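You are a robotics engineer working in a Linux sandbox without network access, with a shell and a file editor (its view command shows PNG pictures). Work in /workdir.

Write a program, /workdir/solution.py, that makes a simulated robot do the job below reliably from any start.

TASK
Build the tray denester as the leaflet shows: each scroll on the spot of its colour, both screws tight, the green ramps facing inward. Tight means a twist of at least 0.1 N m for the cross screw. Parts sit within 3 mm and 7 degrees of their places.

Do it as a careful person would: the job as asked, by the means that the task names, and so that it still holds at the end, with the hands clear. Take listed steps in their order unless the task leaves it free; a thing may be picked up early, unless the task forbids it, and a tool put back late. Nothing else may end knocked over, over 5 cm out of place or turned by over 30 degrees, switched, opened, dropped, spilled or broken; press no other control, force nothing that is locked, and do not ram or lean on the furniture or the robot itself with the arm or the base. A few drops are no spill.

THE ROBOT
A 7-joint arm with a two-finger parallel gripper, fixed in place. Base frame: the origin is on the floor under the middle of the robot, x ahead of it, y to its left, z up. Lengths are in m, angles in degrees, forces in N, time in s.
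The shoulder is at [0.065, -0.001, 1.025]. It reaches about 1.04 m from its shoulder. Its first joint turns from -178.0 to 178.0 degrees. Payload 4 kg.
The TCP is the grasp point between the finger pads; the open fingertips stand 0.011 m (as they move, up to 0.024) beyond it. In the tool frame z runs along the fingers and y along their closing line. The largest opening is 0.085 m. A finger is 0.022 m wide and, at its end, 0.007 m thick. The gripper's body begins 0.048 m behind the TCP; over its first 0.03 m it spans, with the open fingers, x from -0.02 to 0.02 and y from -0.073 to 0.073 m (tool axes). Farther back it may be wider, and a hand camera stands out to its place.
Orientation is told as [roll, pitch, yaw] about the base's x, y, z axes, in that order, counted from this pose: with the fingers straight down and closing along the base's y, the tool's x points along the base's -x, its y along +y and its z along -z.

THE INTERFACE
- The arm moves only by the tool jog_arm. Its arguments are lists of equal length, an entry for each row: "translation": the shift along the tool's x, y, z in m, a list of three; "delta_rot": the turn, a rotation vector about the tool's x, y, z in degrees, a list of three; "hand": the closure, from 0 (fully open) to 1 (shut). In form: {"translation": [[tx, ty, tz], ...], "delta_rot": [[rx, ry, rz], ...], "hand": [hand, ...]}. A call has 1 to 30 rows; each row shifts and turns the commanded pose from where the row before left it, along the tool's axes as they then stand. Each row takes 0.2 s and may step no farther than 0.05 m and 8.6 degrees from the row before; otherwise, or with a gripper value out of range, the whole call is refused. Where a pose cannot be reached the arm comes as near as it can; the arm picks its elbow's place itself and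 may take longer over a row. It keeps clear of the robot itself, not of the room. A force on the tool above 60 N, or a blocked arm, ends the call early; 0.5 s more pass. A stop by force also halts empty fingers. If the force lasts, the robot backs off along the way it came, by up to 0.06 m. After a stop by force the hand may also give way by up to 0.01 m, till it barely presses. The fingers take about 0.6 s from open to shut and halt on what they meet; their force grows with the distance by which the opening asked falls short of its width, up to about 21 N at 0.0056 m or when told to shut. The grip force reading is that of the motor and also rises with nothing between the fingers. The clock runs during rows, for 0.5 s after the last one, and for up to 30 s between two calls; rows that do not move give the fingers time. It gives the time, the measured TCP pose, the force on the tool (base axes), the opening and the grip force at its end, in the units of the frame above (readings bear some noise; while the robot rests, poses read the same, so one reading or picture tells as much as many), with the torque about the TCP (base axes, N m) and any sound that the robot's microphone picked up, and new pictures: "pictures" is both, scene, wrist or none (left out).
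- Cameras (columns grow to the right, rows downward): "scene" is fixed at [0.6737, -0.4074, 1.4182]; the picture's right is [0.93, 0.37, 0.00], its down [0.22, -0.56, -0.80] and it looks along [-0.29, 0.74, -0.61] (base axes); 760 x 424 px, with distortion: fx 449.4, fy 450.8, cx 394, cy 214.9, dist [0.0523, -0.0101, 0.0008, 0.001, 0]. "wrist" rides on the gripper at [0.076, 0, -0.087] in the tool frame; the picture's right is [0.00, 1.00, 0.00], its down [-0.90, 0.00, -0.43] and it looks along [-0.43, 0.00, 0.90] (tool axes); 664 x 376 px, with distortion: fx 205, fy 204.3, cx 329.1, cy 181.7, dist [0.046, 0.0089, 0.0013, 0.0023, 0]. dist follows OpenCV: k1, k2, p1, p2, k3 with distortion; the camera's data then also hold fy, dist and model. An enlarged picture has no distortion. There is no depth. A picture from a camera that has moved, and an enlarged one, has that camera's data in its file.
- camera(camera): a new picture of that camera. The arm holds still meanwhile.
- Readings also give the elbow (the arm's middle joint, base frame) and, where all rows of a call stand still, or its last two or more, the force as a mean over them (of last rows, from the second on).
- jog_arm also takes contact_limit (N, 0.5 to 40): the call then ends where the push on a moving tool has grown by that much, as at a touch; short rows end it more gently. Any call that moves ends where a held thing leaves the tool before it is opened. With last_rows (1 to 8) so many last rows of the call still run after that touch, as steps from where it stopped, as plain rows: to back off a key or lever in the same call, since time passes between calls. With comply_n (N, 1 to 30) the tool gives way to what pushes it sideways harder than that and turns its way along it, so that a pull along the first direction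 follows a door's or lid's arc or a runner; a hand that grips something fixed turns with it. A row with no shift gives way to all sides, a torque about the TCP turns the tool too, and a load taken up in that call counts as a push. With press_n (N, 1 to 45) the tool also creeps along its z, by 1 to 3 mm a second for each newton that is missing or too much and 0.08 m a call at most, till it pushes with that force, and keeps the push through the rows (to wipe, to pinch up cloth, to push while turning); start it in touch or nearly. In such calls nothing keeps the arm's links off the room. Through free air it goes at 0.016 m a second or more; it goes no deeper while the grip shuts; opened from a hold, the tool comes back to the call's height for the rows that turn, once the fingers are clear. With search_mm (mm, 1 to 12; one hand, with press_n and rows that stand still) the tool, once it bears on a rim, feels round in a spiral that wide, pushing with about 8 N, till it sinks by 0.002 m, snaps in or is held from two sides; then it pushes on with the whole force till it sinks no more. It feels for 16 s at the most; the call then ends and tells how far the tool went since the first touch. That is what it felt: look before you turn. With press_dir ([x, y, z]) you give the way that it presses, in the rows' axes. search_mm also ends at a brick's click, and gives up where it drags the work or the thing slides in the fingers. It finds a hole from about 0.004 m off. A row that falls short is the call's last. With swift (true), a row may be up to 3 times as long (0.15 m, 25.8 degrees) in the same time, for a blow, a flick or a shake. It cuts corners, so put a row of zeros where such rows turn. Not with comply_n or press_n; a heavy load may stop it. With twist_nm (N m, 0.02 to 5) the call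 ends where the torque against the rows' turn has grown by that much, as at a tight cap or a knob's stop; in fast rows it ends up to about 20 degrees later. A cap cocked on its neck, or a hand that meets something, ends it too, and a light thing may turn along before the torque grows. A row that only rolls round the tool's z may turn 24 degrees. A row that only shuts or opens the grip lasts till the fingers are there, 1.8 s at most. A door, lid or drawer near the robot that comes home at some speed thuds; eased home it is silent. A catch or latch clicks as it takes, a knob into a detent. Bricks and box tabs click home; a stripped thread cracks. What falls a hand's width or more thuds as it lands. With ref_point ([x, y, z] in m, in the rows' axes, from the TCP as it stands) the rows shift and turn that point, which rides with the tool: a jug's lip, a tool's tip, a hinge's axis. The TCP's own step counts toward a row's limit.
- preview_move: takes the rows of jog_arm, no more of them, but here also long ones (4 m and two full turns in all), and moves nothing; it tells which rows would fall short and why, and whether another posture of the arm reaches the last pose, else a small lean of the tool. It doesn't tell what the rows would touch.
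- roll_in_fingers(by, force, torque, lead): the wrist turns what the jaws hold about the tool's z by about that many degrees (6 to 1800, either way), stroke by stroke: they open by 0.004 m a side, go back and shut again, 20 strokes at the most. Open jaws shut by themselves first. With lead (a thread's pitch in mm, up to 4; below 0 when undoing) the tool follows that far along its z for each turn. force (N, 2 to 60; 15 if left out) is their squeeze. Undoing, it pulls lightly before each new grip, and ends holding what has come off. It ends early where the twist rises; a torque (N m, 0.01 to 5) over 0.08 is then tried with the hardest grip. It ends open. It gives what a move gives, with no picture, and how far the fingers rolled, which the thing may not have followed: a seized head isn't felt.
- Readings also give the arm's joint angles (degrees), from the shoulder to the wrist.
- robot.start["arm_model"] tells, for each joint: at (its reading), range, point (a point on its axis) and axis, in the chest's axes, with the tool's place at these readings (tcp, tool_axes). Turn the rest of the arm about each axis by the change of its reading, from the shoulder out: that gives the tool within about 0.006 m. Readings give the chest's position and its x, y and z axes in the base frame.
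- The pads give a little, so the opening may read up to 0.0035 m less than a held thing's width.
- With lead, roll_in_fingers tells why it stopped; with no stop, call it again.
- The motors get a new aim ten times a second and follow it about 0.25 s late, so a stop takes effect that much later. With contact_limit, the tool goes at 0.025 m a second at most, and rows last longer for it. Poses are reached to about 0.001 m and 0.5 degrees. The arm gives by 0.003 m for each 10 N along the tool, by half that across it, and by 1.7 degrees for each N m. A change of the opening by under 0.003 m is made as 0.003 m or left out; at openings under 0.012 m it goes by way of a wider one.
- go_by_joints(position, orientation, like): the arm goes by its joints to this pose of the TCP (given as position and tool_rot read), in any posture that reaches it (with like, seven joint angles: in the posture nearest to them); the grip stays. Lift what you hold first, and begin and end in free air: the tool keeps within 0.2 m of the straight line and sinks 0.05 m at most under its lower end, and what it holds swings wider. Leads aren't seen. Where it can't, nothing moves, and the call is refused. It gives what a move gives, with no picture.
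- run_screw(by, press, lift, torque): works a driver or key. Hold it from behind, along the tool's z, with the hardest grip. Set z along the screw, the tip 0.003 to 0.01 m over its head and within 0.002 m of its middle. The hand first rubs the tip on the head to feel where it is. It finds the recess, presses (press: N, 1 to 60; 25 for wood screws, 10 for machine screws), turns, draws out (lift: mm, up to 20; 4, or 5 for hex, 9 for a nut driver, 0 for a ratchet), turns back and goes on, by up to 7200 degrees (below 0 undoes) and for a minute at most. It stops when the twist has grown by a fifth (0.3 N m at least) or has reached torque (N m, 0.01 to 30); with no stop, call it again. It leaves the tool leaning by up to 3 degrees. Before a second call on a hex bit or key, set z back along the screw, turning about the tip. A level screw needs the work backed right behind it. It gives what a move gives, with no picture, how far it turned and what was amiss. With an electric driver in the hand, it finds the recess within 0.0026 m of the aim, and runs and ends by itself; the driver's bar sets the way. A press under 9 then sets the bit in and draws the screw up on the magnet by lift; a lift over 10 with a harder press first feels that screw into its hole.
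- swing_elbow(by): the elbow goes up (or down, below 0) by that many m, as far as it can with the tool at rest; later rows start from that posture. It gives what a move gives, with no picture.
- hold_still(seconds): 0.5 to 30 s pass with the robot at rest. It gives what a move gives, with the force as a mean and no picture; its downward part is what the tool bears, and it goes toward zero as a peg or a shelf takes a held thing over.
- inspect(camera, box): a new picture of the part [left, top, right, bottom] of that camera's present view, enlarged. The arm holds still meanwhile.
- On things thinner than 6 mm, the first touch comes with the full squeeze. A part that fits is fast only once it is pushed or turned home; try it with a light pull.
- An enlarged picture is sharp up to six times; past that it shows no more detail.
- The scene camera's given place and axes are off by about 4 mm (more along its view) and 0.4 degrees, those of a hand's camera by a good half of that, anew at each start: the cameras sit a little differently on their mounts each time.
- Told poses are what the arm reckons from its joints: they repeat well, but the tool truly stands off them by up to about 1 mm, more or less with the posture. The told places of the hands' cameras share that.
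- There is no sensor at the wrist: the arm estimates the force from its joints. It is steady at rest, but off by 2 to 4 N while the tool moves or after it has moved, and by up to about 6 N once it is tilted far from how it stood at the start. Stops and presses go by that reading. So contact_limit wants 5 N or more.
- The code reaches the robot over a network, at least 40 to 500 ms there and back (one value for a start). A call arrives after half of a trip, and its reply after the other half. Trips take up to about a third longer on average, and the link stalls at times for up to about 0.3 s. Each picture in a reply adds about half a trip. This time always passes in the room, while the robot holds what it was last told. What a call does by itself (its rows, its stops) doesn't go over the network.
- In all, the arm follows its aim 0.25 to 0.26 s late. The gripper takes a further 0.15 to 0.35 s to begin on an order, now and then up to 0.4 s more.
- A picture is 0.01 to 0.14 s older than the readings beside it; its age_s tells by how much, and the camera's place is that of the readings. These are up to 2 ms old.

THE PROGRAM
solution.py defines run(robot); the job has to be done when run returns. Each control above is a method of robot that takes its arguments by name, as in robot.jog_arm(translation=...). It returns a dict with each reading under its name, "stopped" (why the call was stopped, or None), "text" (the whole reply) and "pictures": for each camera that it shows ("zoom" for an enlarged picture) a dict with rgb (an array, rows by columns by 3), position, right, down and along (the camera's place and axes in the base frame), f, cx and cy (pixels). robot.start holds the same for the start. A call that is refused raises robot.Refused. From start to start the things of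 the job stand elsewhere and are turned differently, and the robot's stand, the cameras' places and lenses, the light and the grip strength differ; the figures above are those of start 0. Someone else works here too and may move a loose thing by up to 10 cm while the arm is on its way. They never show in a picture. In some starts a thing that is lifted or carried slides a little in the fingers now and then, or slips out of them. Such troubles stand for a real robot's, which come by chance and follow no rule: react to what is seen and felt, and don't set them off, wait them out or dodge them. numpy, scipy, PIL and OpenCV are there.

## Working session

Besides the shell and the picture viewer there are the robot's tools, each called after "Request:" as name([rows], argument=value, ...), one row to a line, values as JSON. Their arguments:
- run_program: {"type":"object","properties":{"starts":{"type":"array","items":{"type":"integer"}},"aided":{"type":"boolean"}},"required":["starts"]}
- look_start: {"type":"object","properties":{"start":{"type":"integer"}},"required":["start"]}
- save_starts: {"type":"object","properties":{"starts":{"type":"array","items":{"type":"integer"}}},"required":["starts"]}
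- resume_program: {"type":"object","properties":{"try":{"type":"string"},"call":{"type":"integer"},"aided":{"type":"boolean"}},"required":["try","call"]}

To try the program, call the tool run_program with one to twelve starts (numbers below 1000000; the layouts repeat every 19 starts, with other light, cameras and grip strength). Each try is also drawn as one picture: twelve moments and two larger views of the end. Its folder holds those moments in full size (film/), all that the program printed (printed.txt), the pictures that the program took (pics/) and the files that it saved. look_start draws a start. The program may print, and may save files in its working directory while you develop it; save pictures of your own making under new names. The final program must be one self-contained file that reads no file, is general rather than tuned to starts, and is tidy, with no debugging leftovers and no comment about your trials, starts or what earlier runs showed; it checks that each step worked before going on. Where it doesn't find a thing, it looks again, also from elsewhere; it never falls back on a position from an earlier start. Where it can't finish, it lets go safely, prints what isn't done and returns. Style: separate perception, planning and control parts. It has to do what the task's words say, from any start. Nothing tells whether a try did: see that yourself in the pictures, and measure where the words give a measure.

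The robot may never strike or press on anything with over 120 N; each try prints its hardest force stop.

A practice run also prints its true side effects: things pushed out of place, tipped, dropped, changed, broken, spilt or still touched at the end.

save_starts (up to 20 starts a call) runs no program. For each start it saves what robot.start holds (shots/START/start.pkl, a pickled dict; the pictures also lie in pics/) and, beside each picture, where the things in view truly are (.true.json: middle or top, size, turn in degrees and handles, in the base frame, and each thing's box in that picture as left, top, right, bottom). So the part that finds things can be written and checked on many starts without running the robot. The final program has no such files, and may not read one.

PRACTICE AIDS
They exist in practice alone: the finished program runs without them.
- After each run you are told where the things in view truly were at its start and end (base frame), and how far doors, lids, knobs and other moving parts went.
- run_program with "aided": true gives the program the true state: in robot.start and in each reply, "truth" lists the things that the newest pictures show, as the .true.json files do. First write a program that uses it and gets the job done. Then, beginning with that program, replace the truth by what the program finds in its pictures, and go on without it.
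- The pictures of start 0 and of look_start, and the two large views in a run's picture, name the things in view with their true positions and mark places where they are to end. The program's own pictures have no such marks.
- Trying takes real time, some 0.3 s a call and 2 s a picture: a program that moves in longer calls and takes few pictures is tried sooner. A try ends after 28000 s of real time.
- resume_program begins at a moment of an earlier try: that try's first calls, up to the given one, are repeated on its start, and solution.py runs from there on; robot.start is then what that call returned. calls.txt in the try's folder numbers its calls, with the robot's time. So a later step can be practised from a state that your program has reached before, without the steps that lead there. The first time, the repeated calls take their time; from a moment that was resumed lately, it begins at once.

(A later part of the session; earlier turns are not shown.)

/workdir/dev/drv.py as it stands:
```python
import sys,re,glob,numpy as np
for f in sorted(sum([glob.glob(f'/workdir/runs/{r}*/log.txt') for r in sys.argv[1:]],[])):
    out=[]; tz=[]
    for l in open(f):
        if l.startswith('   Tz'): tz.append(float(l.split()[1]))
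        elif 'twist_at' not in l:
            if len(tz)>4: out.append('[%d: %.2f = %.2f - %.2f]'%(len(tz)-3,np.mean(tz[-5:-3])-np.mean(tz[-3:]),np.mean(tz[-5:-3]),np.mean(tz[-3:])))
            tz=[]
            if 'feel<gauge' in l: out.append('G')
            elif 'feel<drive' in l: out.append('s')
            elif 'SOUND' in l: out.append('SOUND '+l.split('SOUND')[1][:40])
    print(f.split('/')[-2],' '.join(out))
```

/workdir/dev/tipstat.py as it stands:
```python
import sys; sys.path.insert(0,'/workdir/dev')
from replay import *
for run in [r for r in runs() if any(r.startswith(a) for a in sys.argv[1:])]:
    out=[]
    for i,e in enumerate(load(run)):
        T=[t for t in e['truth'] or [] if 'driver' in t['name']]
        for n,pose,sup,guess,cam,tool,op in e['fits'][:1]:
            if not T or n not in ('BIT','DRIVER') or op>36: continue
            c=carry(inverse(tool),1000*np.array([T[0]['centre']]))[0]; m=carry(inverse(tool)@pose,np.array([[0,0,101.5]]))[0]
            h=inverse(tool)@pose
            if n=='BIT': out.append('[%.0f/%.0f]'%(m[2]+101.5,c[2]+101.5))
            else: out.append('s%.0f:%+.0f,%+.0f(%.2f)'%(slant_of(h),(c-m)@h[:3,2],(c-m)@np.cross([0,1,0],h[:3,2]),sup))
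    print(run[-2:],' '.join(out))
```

Request:
run_program(starts=[68,79,81,82,83,84,85,86,87,88,89,90], aided=true)

```text
start 68: the program ran to its end; ended at 1628 s after 605 calls; force stops 0; side effects: none; picture: runs/036_start68/film.png
truly, at the start (base frame, m): blue scroll middle [0.133, 0.593, 0.784], turned -52.0 degrees; blue scroll middle [0.255, 0.436, 0.784], turned -52.0 degrees; yellow scroll middle [0.174, 0.541, 0.784], turned -52.0 degrees; yellow scroll middle [0.214, 0.488, 0.784], turned -52.0 degrees; guide rod middle [0.188, 0.636, 0.813], turned -52.0 degrees; guide rod middle [0.229, 0.583, 0.813], turned -52.0 degrees; guide rod middle [0.269, 0.531, 0.813], turned -52.0 degrees; guide rod middle [0.31, 0.479, 0.813], turned -52.0 degrees; bearing bar middle [0.611, 0.135, 0.772], turned -49.0 degrees; end guide middle [0.726, 0.111, 0.795], turned -49.0 degrees; bearing bar middle [0.703, 0.031, 0.772], turned -49.0 degrees; end guide middle [0.772, 0.058, 0.795], turned -49.0 degrees; top frame middle [0.484, 0.714, 0.757], turned -14.0 degrees; cross screw middle [0.643, 0.204, 0.771], turned -49.0 degrees; cross screw middle [0.68, 0.163, 0.771], turned -49.0 degrees; parts board middle [0.683, 0.106, 0.758], turned -49.0 degrees
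truly, at the end (base frame, m): blue scroll middle [0.454, 0.383, 0.794], turned -44.0 degrees; blue scroll middle [0.601, 0.417, 0.794], turned -46.0 degrees; yellow scroll middle [0.51, 0.326, 0.794], turned -45.0 degrees; yellow scroll middle [0.545, 0.473, 0.794], turned -45.0 degrees; guide rod middle [0.432, 0.418, 0.841], turned -45.0 degrees; guide rod middle [0.545, 0.305, 0.841], turned -45.0 degrees; guide rod middle [0.508, 0.494, 0.84], turned -45.0 degrees; guide rod middle [0.622, 0.381, 0.84], turned -45.0 degrees; bearing bar middle [0.573, 0.445, 0.81], turned -46.0 degrees; end guide middle [0.47, 0.456, 0.805], turned 135.0 degrees; bearing bar middle [0.482, 0.354, 0.81], turned -46.0 degrees; end guide middle [0.583, 0.343, 0.805], turned -45.0 degrees; top frame middle [0.527, 0.4, 0.899], turned -45.0 degrees; cross screw middle [0.482, 0.354, 0.809], turned 124.0 degrees; leaflet middle [0.78, 0.481, 0.873], turned -66.0 degrees; parts board middle [0.222, 0.536, 0.75], turned -52.0 degrees
real 1731 s, robot 1628 s, placed 15, pictures 149

start 79: the program ran to its end; ended at 1305 s after 546 calls; force stops 0; side effects: none; picture: runs/036_start79/film.png
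truly, at the start (base frame, m): blue scroll middle [0.047, 0.47, 0.784], turned -53.0 degrees; blue scroll middle [0.166, 0.312, 0.784], turned -53.0 degrees; yellow scroll middle [0.086, 0.417, 0.784], turned -53.0 degrees; yellow scroll middle [0.126, 0.365, 0.784], turned -53.0 degrees; guide rod middle [0.102, 0.512, 0.813], turned -53.0 degrees; guide rod middle [0.142, 0.46, 0.813], turned -53.0 degrees; guide rod middle [0.182, 0.407, 0.813], turned -53.0 degrees; guide rod middle [0.222, 0.354, 0.813], turned -53.0 degrees; bearing bar middle [0.486, 0.045, 0.772], turned -56.0 degrees; end guide middle [0.596, 0.006, 0.795], turned -56.0 degrees; bearing bar middle [0.563, -0.07, 0.772], turned -56.0 degrees; end guide middle [0.635, -0.052, 0.795], turned -56.0 degrees; top frame middle [0.265, 0.581, 0.757], turned -17.0 degrees; cross screw middle [0.527, 0.11, 0.771], turned -56.0 degrees; cross screw middle [0.557, 0.064, 0.771], turned -56.0 degrees; parts board middle [0.134, 0.412, 0.75], turned -53.0 degrees
truly, at the end (base frame, m): blue scroll middle [0.347, 0.277, 0.794], turned -45.0 degrees; blue scroll middle [0.494, 0.311, 0.794], turned -44.0 degrees; yellow scroll middle [0.404, 0.22, 0.794], turned -45.0 degrees; yellow scroll middle [0.437, 0.367, 0.794], turned -45.0 degrees; guide rod middle [0.326, 0.312, 0.841], turned -45.0 degrees; guide rod middle [0.439, 0.199, 0.841], turned -45.0 degrees; guide rod middle [0.402, 0.388, 0.841], turned -45.0 degrees; guide rod middle [0.515, 0.275, 0.841], turned -45.0 degrees; bearing bar middle [0.466, 0.338, 0.81], turned -45.0 degrees; end guide middle [0.365, 0.35, 0.805], turned 135.0 degrees; bearing bar middle [0.376, 0.248, 0.81], turned -46.0 degrees; end guide middle [0.478,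 0.237, 0.805], turned -45.0 degrees; top frame middle [0.421, 0.293, 0.899], turned -45.0 degrees; cross screw middle [0.466, 0.339, 0.809], turned 88.0 degrees; cross screw middle [0.375, 0.248, 0.809], turned 125.0 degrees; leaflet middle [0.63, 0.367, 0.873], turned -44.0 degrees
real 1475 s, robot 1305 s, placed 15, pictures 140

start 81: the program ran to its end; ended at 2240 s after 775 calls; force stops 0; side effects: none; picture: runs/036_start81/film.png
truly, at the start (base frame, m): blue scroll middle [0.071, 0.495, 0.784], turned -47.0 degrees; blue scroll middle [0.206, 0.35, 0.784], turned -47.0 degrees; yellow scroll middle [0.116, 0.446, 0.784], turned -47.0 degrees; yellow scroll middle [0.161, 0.398, 0.784], turned -47.0 degrees; guide rod middle [0.122, 0.543, 0.813], turned -47.0 degrees; guide rod middle [0.167, 0.495, 0.813], turned -47.0 degrees; guide rod middle [0.212, 0.446, 0.813], turned -47.0 degrees; guide rod middle [0.257, 0.398, 0.813], turned -47.0 degrees; bearing bar middle [0.565, 0.024, 0.772], turned -52.0 degrees; end guide middle [0.678, -0.007, 0.795], turned -52.0 degrees; bearing bar middle [0.65, -0.084, 0.772], turned -52.0 degrees; end guide middle [0.721, -0.062, 0.795], turned -52.0 degrees; top frame middle [0.352, 0.501, 0.757], turned -41.0 degrees; cross screw middle [0.601, 0.092, 0.771], turned -52.0 degrees; cross screw middle [0.635, 0.049, 0.771], turned -52.0 degrees; parts board middle [0.164, 0.446, 0.75], turned -47.0 degrees
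truly, at the end (base frame, m): blue scroll middle [0.419, 0.277, 0.794], turned -45.0 degrees; blue scroll middle [0.565, 0.311, 0.794], turned -45.0 degrees; yellow scroll middle [0.475, 0.22, 0.794], turned -45.0 degrees; yellow scroll middle [0.508, 0.367, 0.794], turned -45.0 degrees; guide rod middle [0.397, 0.312, 0.841], turned -45.0 degrees; guide rod middle [0.51, 0.199, 0.841], turned -45.0 degrees; guide rod middle [0.473, 0.388, 0.841], turned -45.0 degrees; guide rod middle [0.586, 0.275, 0.841], turned -45.0 degrees; bearing bar middle [0.536, 0.339, 0.81], turned -45.0 degrees; end guide middle [0.435, 0.351, 0.805], turned 135.0 degrees; bearing bar middle [0.447, 0.248, 0.81], turned -46.0 degrees; end guide middle [0.549, 0.237, 0.805], turned -45.0 degrees; top frame middle [0.491, 0.293, 0.899], turned 135.0 degrees; cross screw middle [0.537, 0.339, 0.809], turned 117.0 degrees; cross screw middle [0.446, 0.248, 0.809], turned 45.0 degrees; leaflet middle [0.704, 0.443, 0.873], turned -46.0 degrees
The bearing bar: it met something on its way.
The cross screw: it has slipped from the fingers.
real 2387 s, robot 2240 s, placed 15, pictures 219

start 82: the program ran to its end; ended at 1351 s after 542 calls; force stops 0; side effects: none; picture: runs/036_start82/film.png
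truly, at the start (base frame, m): blue scroll middle [0.022, 0.592, 0.784], turned -44.0 degrees; blue scroll middle [0.165, 0.455, 0.784], turned -44.0 degrees; yellow scroll middle [0.07, 0.547, 0.784], turned -44.0 degrees; yellow scroll middle [0.118, 0.501, 0.784], turned -44.0 degrees; guide rod middle [0.071, 0.643, 0.813], turned -44.0 degrees; guide rod middle [0.119, 0.597, 0.813], turned -44.0 degrees; guide rod middle [0.166, 0.551, 0.813], turned -44.0 degrees; guide rod middle [0.214, 0.506, 0.813], turned -44.0 degrees; bearing bar middle [0.48, 0.193, 0.772], turned -50.0 degrees; end guide middle [0.594, 0.166, 0.795], turned -50.0 degrees; bearing bar middle [0.569, 0.087, 0.772], turned -50.0 degrees; end guide middle [0.64, 0.113, 0.795], turned -50.0 degrees; top frame middle [0.237, 0.701, 0.757], turned -17.0 degrees; cross screw middle [0.514, 0.262, 0.771], turned -50.0 degrees; cross screw middle [0.549, 0.22, 0.771], turned -50.0 degrees; parts board middle [0.118, 0.549, 0.75], turned -44.0 degrees
truly, at the end (base frame, m): blue scroll middle [0.348, 0.418, 0.794], turned -45.0 degrees; blue scroll middle [0.494, 0.452, 0.794], turned -45.0 degrees; yellow scroll middle [0.404, 0.362, 0.794], turned -45.0 degrees; yellow scroll middle [0.437, 0.509, 0.794], turned -45.0 degrees; guide rod middle [0.326, 0.453, 0.841], turned -45.0 degrees; guide rod middle [0.439, 0.34, 0.841], turned -45.0 degrees; guide rod middle [0.402, 0.53, 0.841], turned -45.0 degrees; guide rod middle [0.515, 0.416, 0.841], turned -45.0 degrees; bearing bar middle [0.466, 0.48, 0.81], turned 134.0 degrees; end guide middle [0.365, 0.492, 0.805], turned 135.0 degrees; bearing bar middle [0.376, 0.39, 0.81], turned 134.0 degrees; end guide middle [0.477, 0.378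, 0.805], turned -45.0 degrees; top frame middle [0.421, 0.435, 0.899], turned -45.0 degrees; cross screw middle [0.466, 0.48, 0.809], turned 94.0 degrees; cross screw middle [0.375, 0.39, 0.809], turned 86.0 degrees; cross screwdriver middle [0.645, 0.356, 0.755], turned 124.0 degrees
real 1527 s, robot 1351 s, placed 15, pictures 139

start 83: the program ran to its end; ended at 1455 s after 572 calls; force stops 0; side effects: none; picture: runs/036_start83/film.png
truly, at the start (base frame, m): blue scroll middle [0.086, 0.487, 0.784], turned -44.0 degrees; blue scroll middle [0.23, 0.351, 0.784], turned -44.0 degrees; yellow scroll middle [0.134, 0.442, 0.784], turned -44.0 degrees; yellow scroll middle [0.182, 0.396, 0.784], turned -44.0 degrees; guide rod middle [0.135, 0.538, 0.813], turned -44.0 degrees; guide rod middle [0.182, 0.493, 0.813], turned -44.0 degrees; guide rod middle [0.23, 0.447, 0.813], turned -44.0 degrees; guide rod middle [0.278, 0.402, 0.813], turned -44.0 degrees; bearing bar middle [0.561, 0.049, 0.772], turned -50.0 degrees; end guide middle [0.675, 0.023, 0.795], turned -50.0 degrees; bearing bar middle [0.65, -0.056, 0.772], turned -50.0 degrees; end guide middle [0.721, -0.031, 0.795], turned -50.0 degrees; top frame middle [0.299, 0.615, 0.757], turned -27.0 degrees; cross screw middle [0.594, 0.118, 0.771], turned -50.0 degrees; cross screw middle [0.63, 0.076, 0.771], turned -50.0 degrees; parts board middle [0.182, 0.445, 0.75], turned -44.0 degrees
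truly, at the end (base frame, m): blue scroll middle [0.382, 0.312, 0.794], turned -45.0 degrees; blue scroll middle [0.529, 0.346, 0.794], turned -45.0 degrees; yellow scroll middle [0.439, 0.255, 0.794], turned -45.0 degrees; yellow scroll middle [0.473, 0.402, 0.794], turned -45.0 degrees; guide rod middle [0.361, 0.347, 0.841], turned -46.0 degrees; guide rod middle [0.474, 0.234, 0.841], turned -45.0 degrees; guide rod middle [0.438, 0.424, 0.841], turned -45.0 degrees; guide rod middle [0.551, 0.31, 0.841], turned -45.0 degrees; bearing bar middle [0.501, 0.374, 0.81], turned -46.0 degrees; end guide middle [0.399, 0.386, 0.805], turned 135.0 degrees; bearing bar middle [0.411, 0.283, 0.81], turned -46.0 degrees; end guide middle [0.513, 0.272, 0.805], turned -45.0 degrees; top frame middle [0.456, 0.329, 0.899], turned 135.0 degrees; cross screw middle [0.411, 0.284, 0.809], turned 125.0 degrees; leaflet middle [0.706, 0.504, 0.873], turned -30.0 degrees; cross screwdriver middle [0.67, 0.188, 0.755], turned 118.0 degrees
real 1581 s, robot 1455 s, placed 15, pictures 141

start 84: the program ran to its end; ended at 1441 s after 583 calls; force stops 0; side effects: none; picture: runs/036_start84/film.png
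truly, at the start (base frame, m): blue scroll middle [0.177, 0.508, 0.784], turned -40.0 degrees; blue scroll middle [0.329, 0.382, 0.784], turned -40.0 degrees; yellow scroll middle [0.228, 0.466, 0.784], turned -40.0 degrees; yellow scroll middle [0.279, 0.424, 0.784], turned -40.0 degrees; guide rod middle [0.221, 0.562, 0.813], turned -40.0 degrees; guide rod middle [0.272, 0.52, 0.813], turned -40.0 degrees; guide rod middle [0.323, 0.478, 0.813], turned -40.0 degrees; guide rod middle [0.374, 0.436, 0.813], turned -40.0 degrees; bearing bar middle [0.632, 0.069, 0.772], turned -39.0 degrees; end guide middle [0.749, 0.064, 0.795], turned -39.0 degrees; bearing bar middle [0.739, -0.018, 0.772], turned -39.0 degrees; end guide middle [0.804, 0.02, 0.795], turned -39.0 degrees; top frame middle [0.377, 0.627, 0.757], turned -35.0 degrees; cross screw middle [0.653, 0.143, 0.771], turned -39.0 degrees; cross screw middle [0.695, 0.108, 0.771], turned -39.0 degrees; parts board middle [0.275, 0.472, 0.75], turned -40.0 degrees
truly, at the end (base frame, m): blue scroll middle [0.489, 0.347, 0.794], turned -45.0 degrees; blue scroll middle [0.636, 0.381, 0.794], turned -45.0 degrees; yellow scroll middle [0.545, 0.291, 0.794], turned -44.0 degrees; yellow scroll middle [0.58, 0.438, 0.794], turned -45.0 degrees; guide rod middle [0.467, 0.383, 0.841], turned -45.0 degrees; guide rod middle [0.58, 0.269, 0.841], turned -45.0 degrees; guide rod middle [0.544, 0.459, 0.841], turned -45.0 degrees; guide rod middle [0.657, 0.346, 0.841], turned -45.0 degrees; bearing bar middle [0.608, 0.409, 0.81], turned -47.0 degrees; end guide middle [0.506, 0.421, 0.805], turned 135.0 degrees; bearing bar middle [0.518, 0.319, 0.81], turned -46.0 degrees; end guide middle [0.619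, 0.308, 0.805], turned -45.0 degrees; top frame middle [0.562, 0.364, 0.899], turned 135.0 degrees; cross screw middle [0.517, 0.319, 0.809], turned 132.0 degrees; leaflet middle [0.771, 0.56, 0.873], turned -53.0 degrees; parts board middle [0.275, 0.472, 0.75], turned -40.0 degrees
real 1641 s, robot 1441 s, placed 15, pictures 146

start 85: the program ran to its end; ended at 1660 s after 593 calls; force stops 0; side effects: none; picture: runs/036_start85/film.png
truly, at the start (base frame, m): blue scroll middle [0.089, 0.509, 0.784], turned -53.0 degrees; blue scroll middle [0.207, 0.35, 0.784], turned -53.0 degrees; yellow scroll middle [0.128, 0.456, 0.784], turned -53.0 degrees; yellow scroll middle [0.168, 0.403, 0.784], turned -53.0 degrees; guide rod middle [0.145, 0.551, 0.813], turned -53.0 degrees; guide rod middle [0.184, 0.498, 0.813], turned -53.0 degrees; guide rod middle [0.224, 0.445, 0.813], turned -53.0 degrees; guide rod middle [0.263, 0.392, 0.813], turned -53.0 degrees; bearing bar middle [0.523, 0.028, 0.772], turned -43.0 degrees; end guide middle [0.64, 0.015, 0.795], turned -43.0 degrees; bearing bar middle [0.624, -0.066, 0.772], turned -43.0 degrees; end guide middle [0.691, -0.033, 0.795], turned -43.0 degrees; top frame middle [0.347, 0.642, 0.757], turned -76.0 degrees; parts board middle [0.176, 0.451, 0.75], turned -53.0 degrees
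truly, at the end (base frame, m): blue scroll middle [0.382, 0.311, 0.794], turned -45.0 degrees; blue scroll middle [0.53, 0.346, 0.794], turned -45.0 degrees; yellow scroll middle [0.439, 0.254, 0.794], turned -45.0 degrees; yellow scroll middle [0.474, 0.402, 0.794], turned -45.0 degrees; guide rod middle [0.361, 0.347, 0.841], turned -45.0 degrees; guide rod middle [0.474, 0.234, 0.841], turned -45.0 degrees; guide rod middle [0.438, 0.424, 0.841], turned -45.0 degrees; guide rod middle [0.551, 0.31, 0.841], turned -45.0 degrees; bearing bar middle [0.502, 0.374, 0.81], turned -46.0 degrees; end guide middle [0.399, 0.386, 0.805], turned 135.0 degrees; bearing bar middle [0.411, 0.283, 0.81], turned -46.0 degrees; end guide middle [0.513, 0.272, 0.805], turned -45.0 degrees; top frame middle [0.456, 0.329, 0.899], turned 135.0 degrees; cross screw middle [0.411, 0.284, 0.809], turned 135.0 degrees; leaflet middle [0.725, 0.505, 0.873], turned -48.0 degrees; parts board middle [0.176, 0.451, 0.75], turned -53.0 degrees
The blue scroll: it isn't where it was.
real 1819 s, robot 1660 s, placed 15, pictures 151

start 86: the program ran to its end; ended at 1365 s after 532 calls; force stops 0; side effects: none; picture: runs/036_start86/film.png
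truly, at the start (base frame, m): blue scroll middle [0.026, 0.517, 0.784], turned -44.0 degrees; blue scroll middle [0.169, 0.38, 0.784], turned -44.0 degrees; yellow scroll middle [0.074, 0.471, 0.784], turned -44.0 degrees; yellow scroll middle [0.121, 0.425, 0.784], turned -44.0 degrees; guide rod middle [0.074, 0.567, 0.813], turned -44.0 degrees; guide rod middle [0.122, 0.521, 0.813], turned -44.0 degrees; guide rod middle [0.17, 0.476, 0.813], turned -44.0 degrees; guide rod middle [0.217, 0.43, 0.813], turned -44.0 degrees; bearing bar middle [0.56, 0.041, 0.772], turned -52.0 degrees; end guide middle [0.673, 0.01, 0.795], turned -52.0 degrees; bearing bar middle [0.645, -0.068, 0.772], turned -52.0 degrees; end guide middle [0.716, -0.046, 0.795], turned -52.0 degrees; top frame middle [0.283, 0.596, 0.757], turned -68.0 degrees; cross screw middle [0.63, 0.065, 0.771], turned -52.0 degrees; parts board middle [0.122, 0.473, 0.75], turned -44.0 degrees
truly, at the end (base frame, m): blue scroll middle [0.382, 0.312, 0.794], turned -45.0 degrees; blue scroll middle [0.53, 0.346, 0.794], turned -43.0 degrees; yellow scroll middle [0.439, 0.255, 0.794], turned -45.0 degrees; yellow scroll middle [0.473, 0.403, 0.794], turned -45.0 degrees; guide rod middle [0.361, 0.347, 0.841], turned -45.0 degrees; guide rod middle [0.474, 0.234, 0.841], turned -45.0 degrees; guide rod middle [0.438, 0.424, 0.841], turned -45.0 degrees; guide rod middle [0.551, 0.31, 0.841], turned -45.0 degrees; bearing bar middle [0.502, 0.374, 0.81], turned -46.0 degrees; end guide middle [0.4, 0.386, 0.805], turned 135.0 degrees; bearing bar middle [0.411, 0.283, 0.81], turned -46.0 degrees; end guide middle [0.513, 0.272, 0.805], turned -45.0 degrees; top frame middle [0.456, 0.329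, 0.899], turned 135.0 degrees; cross screw middle [0.411, 0.284, 0.809], turned 129.0 degrees; leaflet middle [0.656, 0.551, 0.873], turned -39.0 degrees; hoop rest middle [0.283, 0.596, 0.746], turned -68.0 degrees
real 1509 s, robot 1365 s, placed 15, pictures 136

start 87: the program ran to its end; ended at 1713 s after 624 calls; force stops 0; side effects: none; picture: runs/036_start87/film.png
truly, at the start (base frame, m): blue scroll middle [0.133, 0.593, 0.784], turned -52.0 degrees; blue scroll middle [0.255, 0.436, 0.784], turned -52.0 degrees; yellow scroll middle [0.174, 0.541, 0.784], turned -52.0 degrees; yellow scroll middle [0.214, 0.488, 0.784], turned -52.0 degrees; guide rod middle [0.188, 0.636, 0.813], turned -52.0 degrees; guide rod middle [0.229, 0.583, 0.813], turned -52.0 degrees; guide rod middle [0.269, 0.531, 0.813], turned -52.0 degrees; guide rod middle [0.31, 0.479, 0.813], turned -52.0 degrees; bearing bar middle [0.611, 0.135, 0.772], turned -49.0 degrees; end guide middle [0.726, 0.111, 0.795], turned -49.0 degrees; bearing bar middle [0.703, 0.031, 0.772], turned -49.0 degrees; end guide middle [0.772, 0.058, 0.795], turned -49.0 degrees; top frame middle [0.484, 0.714, 0.757], turned -14.0 degrees; cross screw middle [0.643, 0.204, 0.771], turned -49.0 degrees; cross screw middle [0.68, 0.163, 0.771], turned -49.0 degrees; parts board middle [0.683, 0.106, 0.758], turned -49.0 degrees
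truly, at the end (base frame, m): blue scroll middle [0.454, 0.383, 0.794], turned -45.0 degrees; blue scroll middle [0.6, 0.417, 0.794], turned -45.0 degrees; yellow scroll middle [0.51, 0.325, 0.794], turned -45.0 degrees; yellow scroll middle [0.544, 0.473, 0.794], turned -45.0 degrees; guide rod middle [0.432, 0.418, 0.841], turned -45.0 degrees; guide rod middle [0.545, 0.305, 0.841], turned -45.0 degrees; guide rod middle [0.509, 0.494, 0.841], turned -45.0 degrees; guide rod middle [0.622, 0.381, 0.841], turned -45.0 degrees; bearing bar middle [0.572, 0.445, 0.81], turned -46.0 degrees; end guide middle [0.471, 0.456, 0.805], turned 135.0 degrees; bearing bar middle [0.482, 0.354, 0.81], turned -46.0 degrees; end guide middle [0.583, 0.343, 0.805], turned -45.0 degrees; top frame middle [0.527, 0.4, 0.899], turned -45.0 degrees; cross screw middle [0.482, 0.354, 0.809], turned 138.0 degrees; leaflet middle [0.78, 0.481, 0.873], turned -66.0 degrees; parts board middle [0.222, 0.536, 0.75], turned -52.0 degrees
real 1832 s, robot 1713 s, placed 15, pictures 161

start 88: the program ran to its end; ended at 1893 s after 642 calls; force stops 1, the hardest at 60 N; side effects: none; picture: runs/036_start88/film.png
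truly, at the start (base frame, m): blue scroll middle [0.035, 0.621, 0.784], turned -45.0 degrees; blue scroll middle [0.174, 0.48, 0.784], turned -45.0 degrees; yellow scroll middle [0.081, 0.574, 0.784], turned -45.0 degrees; yellow scroll middle [0.128, 0.527, 0.784], turned -45.0 degrees; guide rod middle [0.085, 0.67, 0.813], turned -45.0 degrees; guide rod middle [0.131, 0.623, 0.813], turned -45.0 degrees; guide rod middle [0.177, 0.576, 0.813], turned -45.0 degrees; guide rod middle [0.224, 0.529, 0.813], turned -45.0 degrees; bearing bar middle [0.526, 0.15, 0.772], turned -42.0 degrees; end guide middle [0.643, 0.14, 0.795], turned -42.0 degrees; bearing bar middle [0.63, 0.059, 0.772], turned -42.0 degrees; end guide middle [0.696, 0.094, 0.795], turned -42.0 degrees; top frame middle [0.317, 0.706, 0.757], turned -46.0 degrees; cross screw middle [0.55, 0.223, 0.771], turned -42.0 degrees; parts board middle [0.129, 0.575, 0.75], turned -45.0 degrees; hoop rest middle [0.317, 0.706, 0.746], turned -46.0 degrees
truly, at the end (base frame, m): blue scroll middle [0.347, 0.418, 0.794], turned -45.0 degrees; blue scroll middle [0.494, 0.452, 0.794], turned -45.0 degrees; yellow scroll middle [0.403, 0.361, 0.794], turned -45.0 degrees; yellow scroll middle [0.438, 0.509, 0.794], turned -45.0 degrees; guide rod middle [0.326, 0.453, 0.841], turned -45.0 degrees; guide rod middle [0.439, 0.34, 0.841], turned -45.0 degrees; guide rod middle [0.402, 0.53, 0.841], turned -45.0 degrees; guide rod middle [0.515, 0.416, 0.841], turned -45.0 degrees; bearing bar middle [0.465, 0.481, 0.81], turned 134.0 degrees; end guide middle [0.364, 0.492, 0.805], turned 135.0 degrees; bearing bar middle [0.375, 0.39, 0.81], turned 134.0 degrees; end guide middle [0.477, 0.379,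 0.805], turned -45.0 degrees; top frame middle [0.421, 0.435, 0.899], turned -45.0 degrees; cross screw middle [0.466, 0.48, 0.809], turned 132.0 degrees; cross screw middle [0.375, 0.39, 0.809], turned 127.0 degrees; leaflet middle [0.694, 0.541, 0.873], turned -42.0 degrees
The bearing bar: it met something on its way.
The bearing bar: it has slipped from the fingers.
The bearing bar: it has slipped from the fingers.
The bearing bar: it has slipped from the fingers.
real 2172 s, robot 1892 s, placed 15, pictures 172

start 89: the program ran to its end; ended at 1608 s after 595 calls; force stops 0; side effects: none; picture: runs/036_start89/film.png
truly, at the start (base frame, m): blue scroll middle [0.113, 0.544, 0.784], turned -44.0 degrees; blue scroll middle [0.255, 0.406, 0.784], turned -44.0 degrees; yellow scroll middle [0.16, 0.498, 0.784], turned -44.0 degrees; yellow scroll middle [0.208, 0.452, 0.784], turned -44.0 degrees; guide rod middle [0.162, 0.594, 0.813], turned -44.0 degrees; guide rod middle [0.209, 0.548, 0.813], turned -44.0 degrees; guide rod middle [0.256, 0.502, 0.813], turned -44.0 degrees; guide rod middle [0.304, 0.456, 0.813], turned -44.0 degrees; bearing bar middle [0.544, 0.095, 0.772], turned -50.0 degrees; end guide middle [0.658, 0.068, 0.795], turned -50.0 degrees; bearing bar middle [0.632, -0.011, 0.772], turned -50.0 degrees; end guide middle [0.703, 0.014, 0.795], turned -50.0 degrees; top frame middle [0.375, 0.627, 0.757], turned -44.0 degrees; cross screw middle [0.577, 0.163, 0.771], turned -50.0 degrees; cross screw middle [0.613, 0.121, 0.771], turned -50.0 degrees; parts board middle [0.615, 0.064, 0.758], turned -50.0 degrees
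truly, at the end (base frame, m): blue scroll middle [0.418, 0.348, 0.794], turned -45.0 degrees; blue scroll middle [0.565, 0.381, 0.794], turned -45.0 degrees; yellow scroll middle [0.474, 0.291, 0.794], turned -45.0 degrees; yellow scroll middle [0.508, 0.437, 0.794], turned -45.0 degrees; guide rod middle [0.397, 0.383, 0.841], turned -45.0 degrees; guide rod middle [0.51, 0.269, 0.841], turned -45.0 degrees; guide rod middle [0.473, 0.459, 0.841], turned -45.0 degrees; guide rod middle [0.586, 0.346, 0.84], turned -45.0 degrees; bearing bar middle [0.537, 0.408, 0.81], turned -46.0 degrees; end guide middle [0.435, 0.421, 0.805], turned 135.0 degrees; bearing bar middle [0.446, 0.319, 0.81], turned -46.0 degrees; end guide middle [0.548, 0.307, 0.805], turned -45.0 degrees; top frame middle [0.491, 0.364, 0.899], turned 135.0 degrees; cross screw middle [0.446, 0.319, 0.809], turned 144.0 degrees; cross screwdriver middle [0.696, 0.186, 0.755], turned 131.0 degrees; hoop rest middle [0.375, 0.627, 0.746], turned -44.0 degrees
real 1780 s, robot 1608 s, placed 15, pictures 140

start 90: the program ran to its end; ended at 1495 s after 590 calls; force stops 0; side effects: none; picture: runs/036_start90/film.png
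truly, at the start (base frame, m): blue scroll middle [0.012, 0.61, 0.784], turned -41.0 degrees; blue scroll middle [0.161, 0.48, 0.784], turned -41.0 degrees; yellow scroll middle [0.062, 0.567, 0.784], turned -41.0 degrees; yellow scroll middle [0.111, 0.523, 0.784], turned -41.0 degrees; guide rod middle [0.058, 0.663, 0.813], turned -41.0 degrees; guide rod middle [0.108, 0.619, 0.813], turned -41.0 degrees; guide rod middle [0.157, 0.576, 0.813], turned -41.0 degrees; guide rod middle [0.207, 0.532, 0.813], turned -41.0 degrees; bearing bar middle [0.498, 0.127, 0.772], turned -45.0 degrees; end guide middle [0.613, 0.109, 0.795], turned -45.0 degrees; bearing bar middle [0.595, 0.029, 0.772], turned -45.0 degrees; end guide middle [0.663, 0.06, 0.795], turned -45.0 degrees; top frame middle [0.258, 0.702, 0.757], turned -38.0 degrees; cross screw middle [0.525, 0.198, 0.771], turned -45.0 degrees; cross screw middle [0.564, 0.159, 0.771], turned -45.0 degrees; cross screwdriver middle [0.61, 0.237, 0.755], turned 134.0 degrees
truly, at the end (base frame, m): blue scroll middle [0.347, 0.419, 0.794], turned -45.0 degrees; blue scroll middle [0.495, 0.452, 0.794], turned -45.0 degrees; yellow scroll middle [0.403, 0.361, 0.794], turned -45.0 degrees; yellow scroll middle [0.438, 0.509, 0.794], turned -45.0 degrees; guide rod middle [0.326, 0.453, 0.841], turned -45.0 degrees; guide rod middle [0.439, 0.34, 0.84], turned -45.0 degrees; guide rod middle [0.402, 0.53, 0.841], turned -45.0 degrees; guide rod middle [0.516, 0.416, 0.841], turned -52.0 degrees; bearing bar middle [0.466, 0.48, 0.81], turned 135.0 degrees; end guide middle [0.365, 0.491, 0.805], turned 135.0 degrees; bearing bar middle [0.375, 0.391, 0.81], turned 134.0 degrees; end guide middle [0.477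, 0.378, 0.805], turned -45.0 degrees; top frame middle [0.421, 0.435, 0.899], turned -45.0 degrees; cross screw middle [0.466, 0.48, 0.809], turned 95.0 degrees; cross screw middle [0.375, 0.39, 0.809], turned 127.0 degrees; leaflet middle [0.638, 0.59, 0.873], turned -49.0 degrees
real 1672 s, robot 1494 s, placed 15, pictures 142
```

```bash
cd /workdir; python dev/drv.py 036 | cut -c1-240; python dev/tipstat.py 036 | sed 's/\[[0-9]*\/[0-9]*\] //g' | cut -c1-200
```

```text
036_start68 G s s s G s s s [6: 0.26 = 0.34 - 0.08] G s s s [6: 0.11 = 0.17 - 0.06] G s s s [6: 0.59 = 0.67 - 0.08]
036_start79 G s s s G s s s [5: 0.57 = 0.76 - 0.19] G s s s G s s [6: 0.61 = 0.70 - 0.09]
036_start81 G s s s G s s s [3: 0.55 = 0.55 - 0.00] G s s s G s s [6: 0.68 = 0.75 - 0.07]
036_start82 G s s s G s s s [4: 0.55 = 0.48 - -0.07] G s s s G s s [6: 0.67 = 0.62 - -0.04]
036_start83 G s s s G s s s [2: 0.24 = 0.20 - -0.04] G s [3: 0.49 = 0.43 - -0.06] G s s s G s s [6: 0.57 = 0.48 - -0.09]
036_start84 G s s s G s s s G s [6: 0.51 = 0.61 - 0.10] G s s s G s s s [6: 0.63 = 0.61 - -0.01]
036_start85 G s s s G s s s [6: 0.57 = 0.61 - 0.04] G s s s G s s [6: 0.40 = 0.45 - 0.05]
036_start86 G s s s G s s [5: 0.58 = 0.66 - 0.08] G s s s G s s [5: 0.52 = 0.56 - 0.04]
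036_start87 G s s s G s s s [6: 0.60 = 0.62 - 0.02] G s s s G s s s [6: 0.44 = 0.43 - -0.01]
036_start88 G s s s G s s s [5: 0.51 = 0.49 - -0.02] G s s s G s s [5: 0.53 = 0.57 - 0.04]
036_start89 G s s s G s s [6: -0.04 = 0.03 - 0.07] s G s [6: 0.42 = 0.28 - -0.14] G s s s [6: -0.12 = -0.15 - -0.03] G s s s [6: 0.25 = 0.19 - -0.06]
036_start90 G s s s G s s s [6: 0.06 = -0.05 - -0.11] G s [3: 0.28 = 0.52 - 0.24] G s s s G s s s G s [6: 0.63 = 0.50 - -0.13]
68 s110:+1,+3(0.68) s110:+1,+3(0.67) s110:+0,+3(0.63) s110:+0,+3(0.65) s114:+9,-2(0.27) s116:+16,+6(0.33) s110:+10,+22(0.27)
79 s86:+1,+3(0.57) s86:+0,+3(0.66) s86:+0,+3(0.60) s86:-0,+3(0.64) s89:+1,+5(0.54) s89:+1,+4(0.63)
81 s87:+0,+2(0.61) s87:-1,+2(0.62) s87:-0,+2(0.62) s102:+19,+15(0.31) s90:-6,+12(0.16)
82 s86:-0,+3(0.63) s86:+0,+3(0.71) s86:+0,+2(0.69) s90:+0,+4(0.60) s90:-0,+3(0.69)
83 s86:+1,+2(0.65) s86:-1,+3(0.71) s86:-0,+3(0.65) s94:+1,+1(0.39) s90:+0,+4(0.34)
84 s110:+1,+5(0.67) s110:+0,+3(0.65) s110:+0,+3(0.64) s114:+12,+3(0.23) s114:+12,+3(0.23)
85 s86:-2,+2(0.65) s86:-1,+2(0.67) s86:-0,+2(0.64) s86:-1,+2(0.69) s90:+0,+2(0.64)
86 s86:+0,+3(0.55) s86:-1,+3(0.56) s86:-1,+3(0.66) s114:+8,-3(0.35) s114:+8,-4(0.36)
87 s123:+0,+5(0.63) s115:+0,+6(0.59) s101:-0,+4(0.69) s101:-0,+4(0.74) s102:+2,+4(0.70) s99:+1,+6(0.57) s99:+1,+6(0.55) s96:+8,+11(0.44) s96:+8,+12(0.48) s96:+7,+12(0.46)
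88 s86:-1,+3(0.62) s86:-0,+2(0.63) s86:-0,+2(0.65) s113:+4,-11(0.35) s113:+4,-11(0.33)
89 s87:-1,+2(0.62) s87:-0,+2(0.61) s87:-1,+2(0.61) s90:+2,+6(0.34) s90:+3,+6(0.37)
90 s86:-0,+1(0.63) s86:-2,+2(0.71) s86:-2,+2(0.65) s101:+3,+12(0.24) s102:+2,+8(0.28)
```

```bash
cd /workdir; for s in 88 81; do echo "### $s"; grep -v Tz runs/036_start$s/log.txt | grep -B9 -A22 -m1 "met something on its way" | sed 's/stopped in row/row/; s/the force on the tool changed.*/contact/' | cut -c1-200; done
```

```text
### 88
133 t324  open_to<pick [577.3, 125.3, 982.5] [0.3, -0.4, -166.4] w35.1 F [-0.3, 0.2, -1.3] j [8, 72, -4, 75, 3]   
134 t328  go<travel [527.0, 150.4, 855.5] [0.0, -0.1, 138.3] w35.1 F [-0.2, -1.3, 0.1] j [18, 93, -14, 51, -47]   
   fit look_at BAR pic 49 sup 0.99 d [0.5, -0.4, -0.2, -0.0, -0.0, 0.1] at [526.9, 150.0, 766.7]
136 t330  go<move [527.2, 150.2, 821.1] [0.0, 0.0, 138.3] w35.1 F [-0.5, -1.1, 0.1] j [17, 95, -15, 46, -46]   
137 t333  feel<grasp [527.0, 150.4, 786.4] [0.0, 0.0, 138.3] w35.1 F [-0.6, 1.0, 0.7] j [16, 97, -16, 42, -45]   
138 t334  open_to<close_on [526.9, 150.4, 786.3] [0.0, 0.0, 138.3] w22.1 F [-0.5, 1.2, 1.0] j [16, 97, -16, 42, -45]   
139 t336  go<move [526.7, 150.2, 795.2] [0.0, 0.0, 138.3] w22.1 F [0.2, -0.6, -1.4] j [16, 96, -16, 43, -45]   
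   held bring bearing bar pic 50 sup 0.96 d [-0.5, -0.6, -0.0, -0.0, 0.0, 0.0] at [526.7, 150.6, 775.6]
141 t339  bring<lower_into [535.1, 165.9, 802.4] [-0.1, 0.1, 154.7] w22.4 F [0.7, -0.4, -0.6] j [12, 93, -11, 45, -34] STOP row 5: the force on the tool passed its limit at 60 N (the readings are from
>> The bearing bar: it met something on its way.
>> The bearing bar: it has slipped from the fingers.
144 t344  go<move [534.7, 166.5, 842.4] [-0.2, 0.2, 154.7] w0.0 F [0.7, -0.7, -1.1] j [13, 92, -10, 50, -35]   
145 t346  open_to<search [534.6, 166.1, 842.1] [-0.1, 0.1, 154.7] w85.3 F [0.5, -1.0, -1.1] j [13, 92, -10, 50, -35]   
146 t352  go<travel [126.4, 552.0, 980.9] [-0.2, -0.2, -97.0] w85.3 F [1.6, -1.6, -0.8] j [-17, 66, 11, 77, -7]   
   fit sight BOARD pic 51 sup 0.95 d [-0.0, 0.3, -0.0, 0.0, 0.0, 0.0] at [129.4, 576.2, 739.9]
   fit sight BOARD pic 51 sup 0.53 d [9.2, -0.1, -0.0, 0.0, 0.0, 4.0] at [63.1, 643.9, 739.9]
   fit sight BOARD pic 51 sup 0.44 d [-12.1, 0.5, -0.0, 0.0, -0.0, 4.0] at [193.8, 510.4, 739.9]
148 t359  go<travel [577.5, 125.0, 982.3] [0.1, 0.1, -166.3] w85.3 F [-0.7, 1.4, 0.3] j [5, 73, -3, 74, 2]   
   fit sight BOARD pic 52 sup 0.92 d [-0.5, -4.8, -0.0, 0.0, -0.0, 0.1] at [600.9, 130.6, 739.9]
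150 t365  go<travel [529.5, 106.7, 953.9] [-0.2, 0.0, 84.5] w85.3 F [0.4, -0.6, 0.4] j [33, 88, -17, 66, -93]   
152 t371  go<travel [592.2, 186.2, 953.9] [0.3, -0.1, -161.1] w85.3 F [-1.3, -0.9, -0.4] j [3, 68, -1, 73, 1]   
154 t376  go<travel [493.6, 208.8, 953.5] [0.0, -0.2, -45.8] w85.3 F [2.0, -1.3, -0.7] j [-25, 86, 13, 66, 96]   
   REC bearing bar pic 53 r135 0.94 [547, 184, 764] ax[0.01, -0.02, 1.0] off1 ; 0.94 [548, 184, 765] ax[0.02, 0.02, 1.0] off1
156 t411  go<travel [519.3, 165.4, 953.7] [0.0, 0.0, -163.9] w85.3 F [-1.5, 0.1, -0.6] j [3, 85, -1, 65, -2]   
157 t415  go<travel [543.4, 124.2, 953.7] [-0.1, 0.1, 85.6] w85.3 F [0.2, 0.3, -1.2] j [31, 84, -17, 68, -94]   
159 t421  go<travel [604.0, 205.4, 953.7] [0.2, 0.0, -159.2] w85.3 F [-0.2, -0.3, -0.2] j [2, 63, -1, 75, 1]   
161 t426  go<travel [505.2, 225.6, 953.5] [0.0, -0.2, -44.3] w85.3 F [0.2, -0.1, -1.0] j [-27, 82, 16, 68, 95]   
   REC bearing bar pic 56 r42 0.96 [548, 184, 764] ax[-0.0, -0.03, 1.0] off1 ; 0.96 [548, 184, 764] ax[0.02, 0.01, 1.0] off2
   PLAN bearing bar home w22/35 lean9 base-rel [267, -87, -11, 1, 1, 8]
163 t458  open_to<retrieve [505.2, 225.6, 953.4] [0.0, -0.2, -44.3] w35.6 F [0.1, -0.2, -1.2] j [-27, 82, 16, 68, 95]   
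164 t465  go<travel [549.7, 183.3, 830.4] [0.3, 9.2, 143.5] w35.9 F [0.8, -0.4, -0.8] j [16, 93, -3, 43, -56]   
165 t466  go<move [548.4, 183.0, 820.9] [0.3, 9.1, 143.6] w35.9 F [0.4, 0.3, 0.0] j [16, 94, -4, 41, -56]   
### 81
159 t334  go<move [649.7, -84.5, 821.8] [0.0, -0.1, 127.6] w35.2 F [-0.4, 2.8, -0.2] j [26, 70, -23, 62, -28]   
160 t337  feel<grasp [649.8, -84.3, 785.6] [0.1, -0.1, 127.6] w35.2 F [-2.3, -0.1, 1.4] j [25, 72, -24, 58, -28]   
161 t338  open_to<close_on [649.9, -84.2, 786.0] [0.0, -0.1, 127.6] w22.0 F [-2.2, -0.1, 1.9] j [25, 72, -24, 58, -28]   
162 t339  go<move [649.8, -84.4, 794.2] [0.0, -0.1, 127.6] w22.0 F [-3.8, -0.4, -2.2] j [25, 71, -23, 59, -28]   
   held bring bearing bar pic 56 sup 0.95 d [-0.1, 0.2, 0.2, 0.0, 0.0, 0.1] at [649.6, -84.2, 775.1]
164 t348  bring<lower_into [571.4, 70.6, 797.9] [0.0, 0.1, 130.5] w22.0 F [-1.6, 0.6, -1.1] j [24, 91, -23, 48, -38]   
165 t354  bring<lower_into [516.4, 172.7, 845.2] [-0.1, 0.1, 132.8] w22.0 F [-1.1, 2.2, -2.2] j [27, 95, -21, 51, -49]   
   held bring bearing bar pic 57 sup 0.95 d [-0.1, 0.2, 0.2, 0.0, 0.0, 0.1] at [516.3, 172.9, 826.1]
167 t358  bring<lower_into [472.2, 220.0, 835.6] [0.0, 0.3, 133.9] w22.0 F [-1.0, 0.9, 1.2] j [26, 100, -21, 47, -55] STOP row 8: contact
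>> The bearing bar: it met something on its way.
169 t360  go<move [472.2, 220.0, 842.6] [0.0, 0.3, 134.0] w22.0 F [-1.6, 1.4, -2.7] j [27, 99, -20, 48, -55]   
   held bring bearing bar pic 58 sup 0.96 d [-0.2, 0.2, 0.6, 0.0, -1.8, 0.2] at [471.9, 220.3, 823.0]
171 t364  bring<set_down [496.8, 195.5, 860.2] [0.0, 0.3, 133.0] w22.0 F [-1.8, 2.2, -2.0] j [28, 96, -20, 52, -53]   
   held bring bearing bar pic 59 sup 0.87 d [0.3, 0.2, -0.7, 0.0, -0.0, 0.2] at [497.0, 195.3, 841.9]
173 t374  bring<set_down [565.0, 24.9, 795.6] [0.0, 0.1, 127.7] w22.0 F [-2.1, 0.2, -0.8] j [24, 93, -23, 46, -35]   
174 t376  feel<set_down [565.4, 24.9, 786.3] [0.0, 0.1, 127.7] w22.0 F [-0.8, 2.0, -0.5] j [24, 93, -24, 45, -35] STOP row 6: contact
175 t378  open_to<release [565.3, 24.9, 786.4] [0.0, 0.1, 127.7] w31.2 F [-1.0, 2.1, -0.7] j [24, 93, -24, 45, -35]   
176 t379  go<move [564.6, 24.7, 841.6] [-0.1, 0.1, 127.7] w31.2 F [0.3, 2.1, -2.0] j [26, 91, -21, 52, -37]   
177 t381  open_to<search [564.7, 24.6, 841.9] [0.0, 0.1, 127.7] w85.2 F [0.1, 2.0, -2.0] j [26, 91, -21, 52, -37]   
178 t387  go<travel [158.9, 424.0, 983.4] [-0.1, 0.1, -103.2] w85.2 F [-0.8, 1.2, -1.8] j [-11, 92, 4, 66, -3]   
   fit sight BOARD pic 60 sup 0.96 d [2.0, -1.9, -0.0, 0.0, 0.0, -0.1] at [163.7, 447.7, 740.0]
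   fit sight BOARD pic 60 sup 0.43 d [-10.3, 6.2, -0.0, 0.0, -0.0, 7.9] at [225.8, 381.4, 740.0]
   fit sight BOARD pic 60 sup 0.10 d [-4.4, -11.6, -0.0, -0.0, -0.0, 7.1] at [68.7, 474.0, 740.0]
180 t393  go<travel [610.3, -8.2, 982.6] [-0.3, -0.1, 179.0] w85.2 F [-1.6, 0.7, -0.6] j [20, 68, -12, 77, 8]   
   fit sight BOARD pic 61 sup 0.95 d [-2.0, -2.3, -0.0, 0.0, -0.0, 0.2] at [635.5, -7.6, 740.0]
182 t398  go<travel [542.4, -31.0, 954.6] [0.1, -0.3, 67.6] w85.2 F [-0.8, 2.7, -1.1] j [49, 88, -27, 70, -84]   
183 t400 swing_elbow lift_elbow<travel<stand_back [542.3, -30.9, 954.3] [0.0, -0.3, 67.7] w85.2 F [-0.3, -0.3, -1.6] j [32, 87, -17, 67, -93]   
185 t404  go<travel [625.3, 28.0, 954.1] [0.2, -0.2, -177.4] w85.2 F [-2.1, 1.2, -0.5] j [3, 67, -1, 74, 1]   
187 t409  go<travel [537.4, 78.1, 954.5] [0.1, 0.0, -62.1] w85.2 F [-1.7, 0.8, -1.7] j [-26, 86, 14, 66, 96]   
   REC bearing bar pic 62 r135 0.96 [566, 25, 772] ax[-0.01, -0.01, 1.0] off1 ; 0.92 [566, 25, 772] ax[0.02, 0.01, 1.0] off1
189 t444  go<travel [540.2, 22.4, 954.6] [-0.2, -0.2, 179.1] w85.2 F [-1.8, 2.1, -3.0] j [2, 87, -1, 65, -2]   
190 t448  go<travel [542.8, -31.0, 954.5] [-0.1, -0.1, 68.0] w85.2 F [-2.6, 1.7, -2.3] j [29, 87, -15, 66, -94]   
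```

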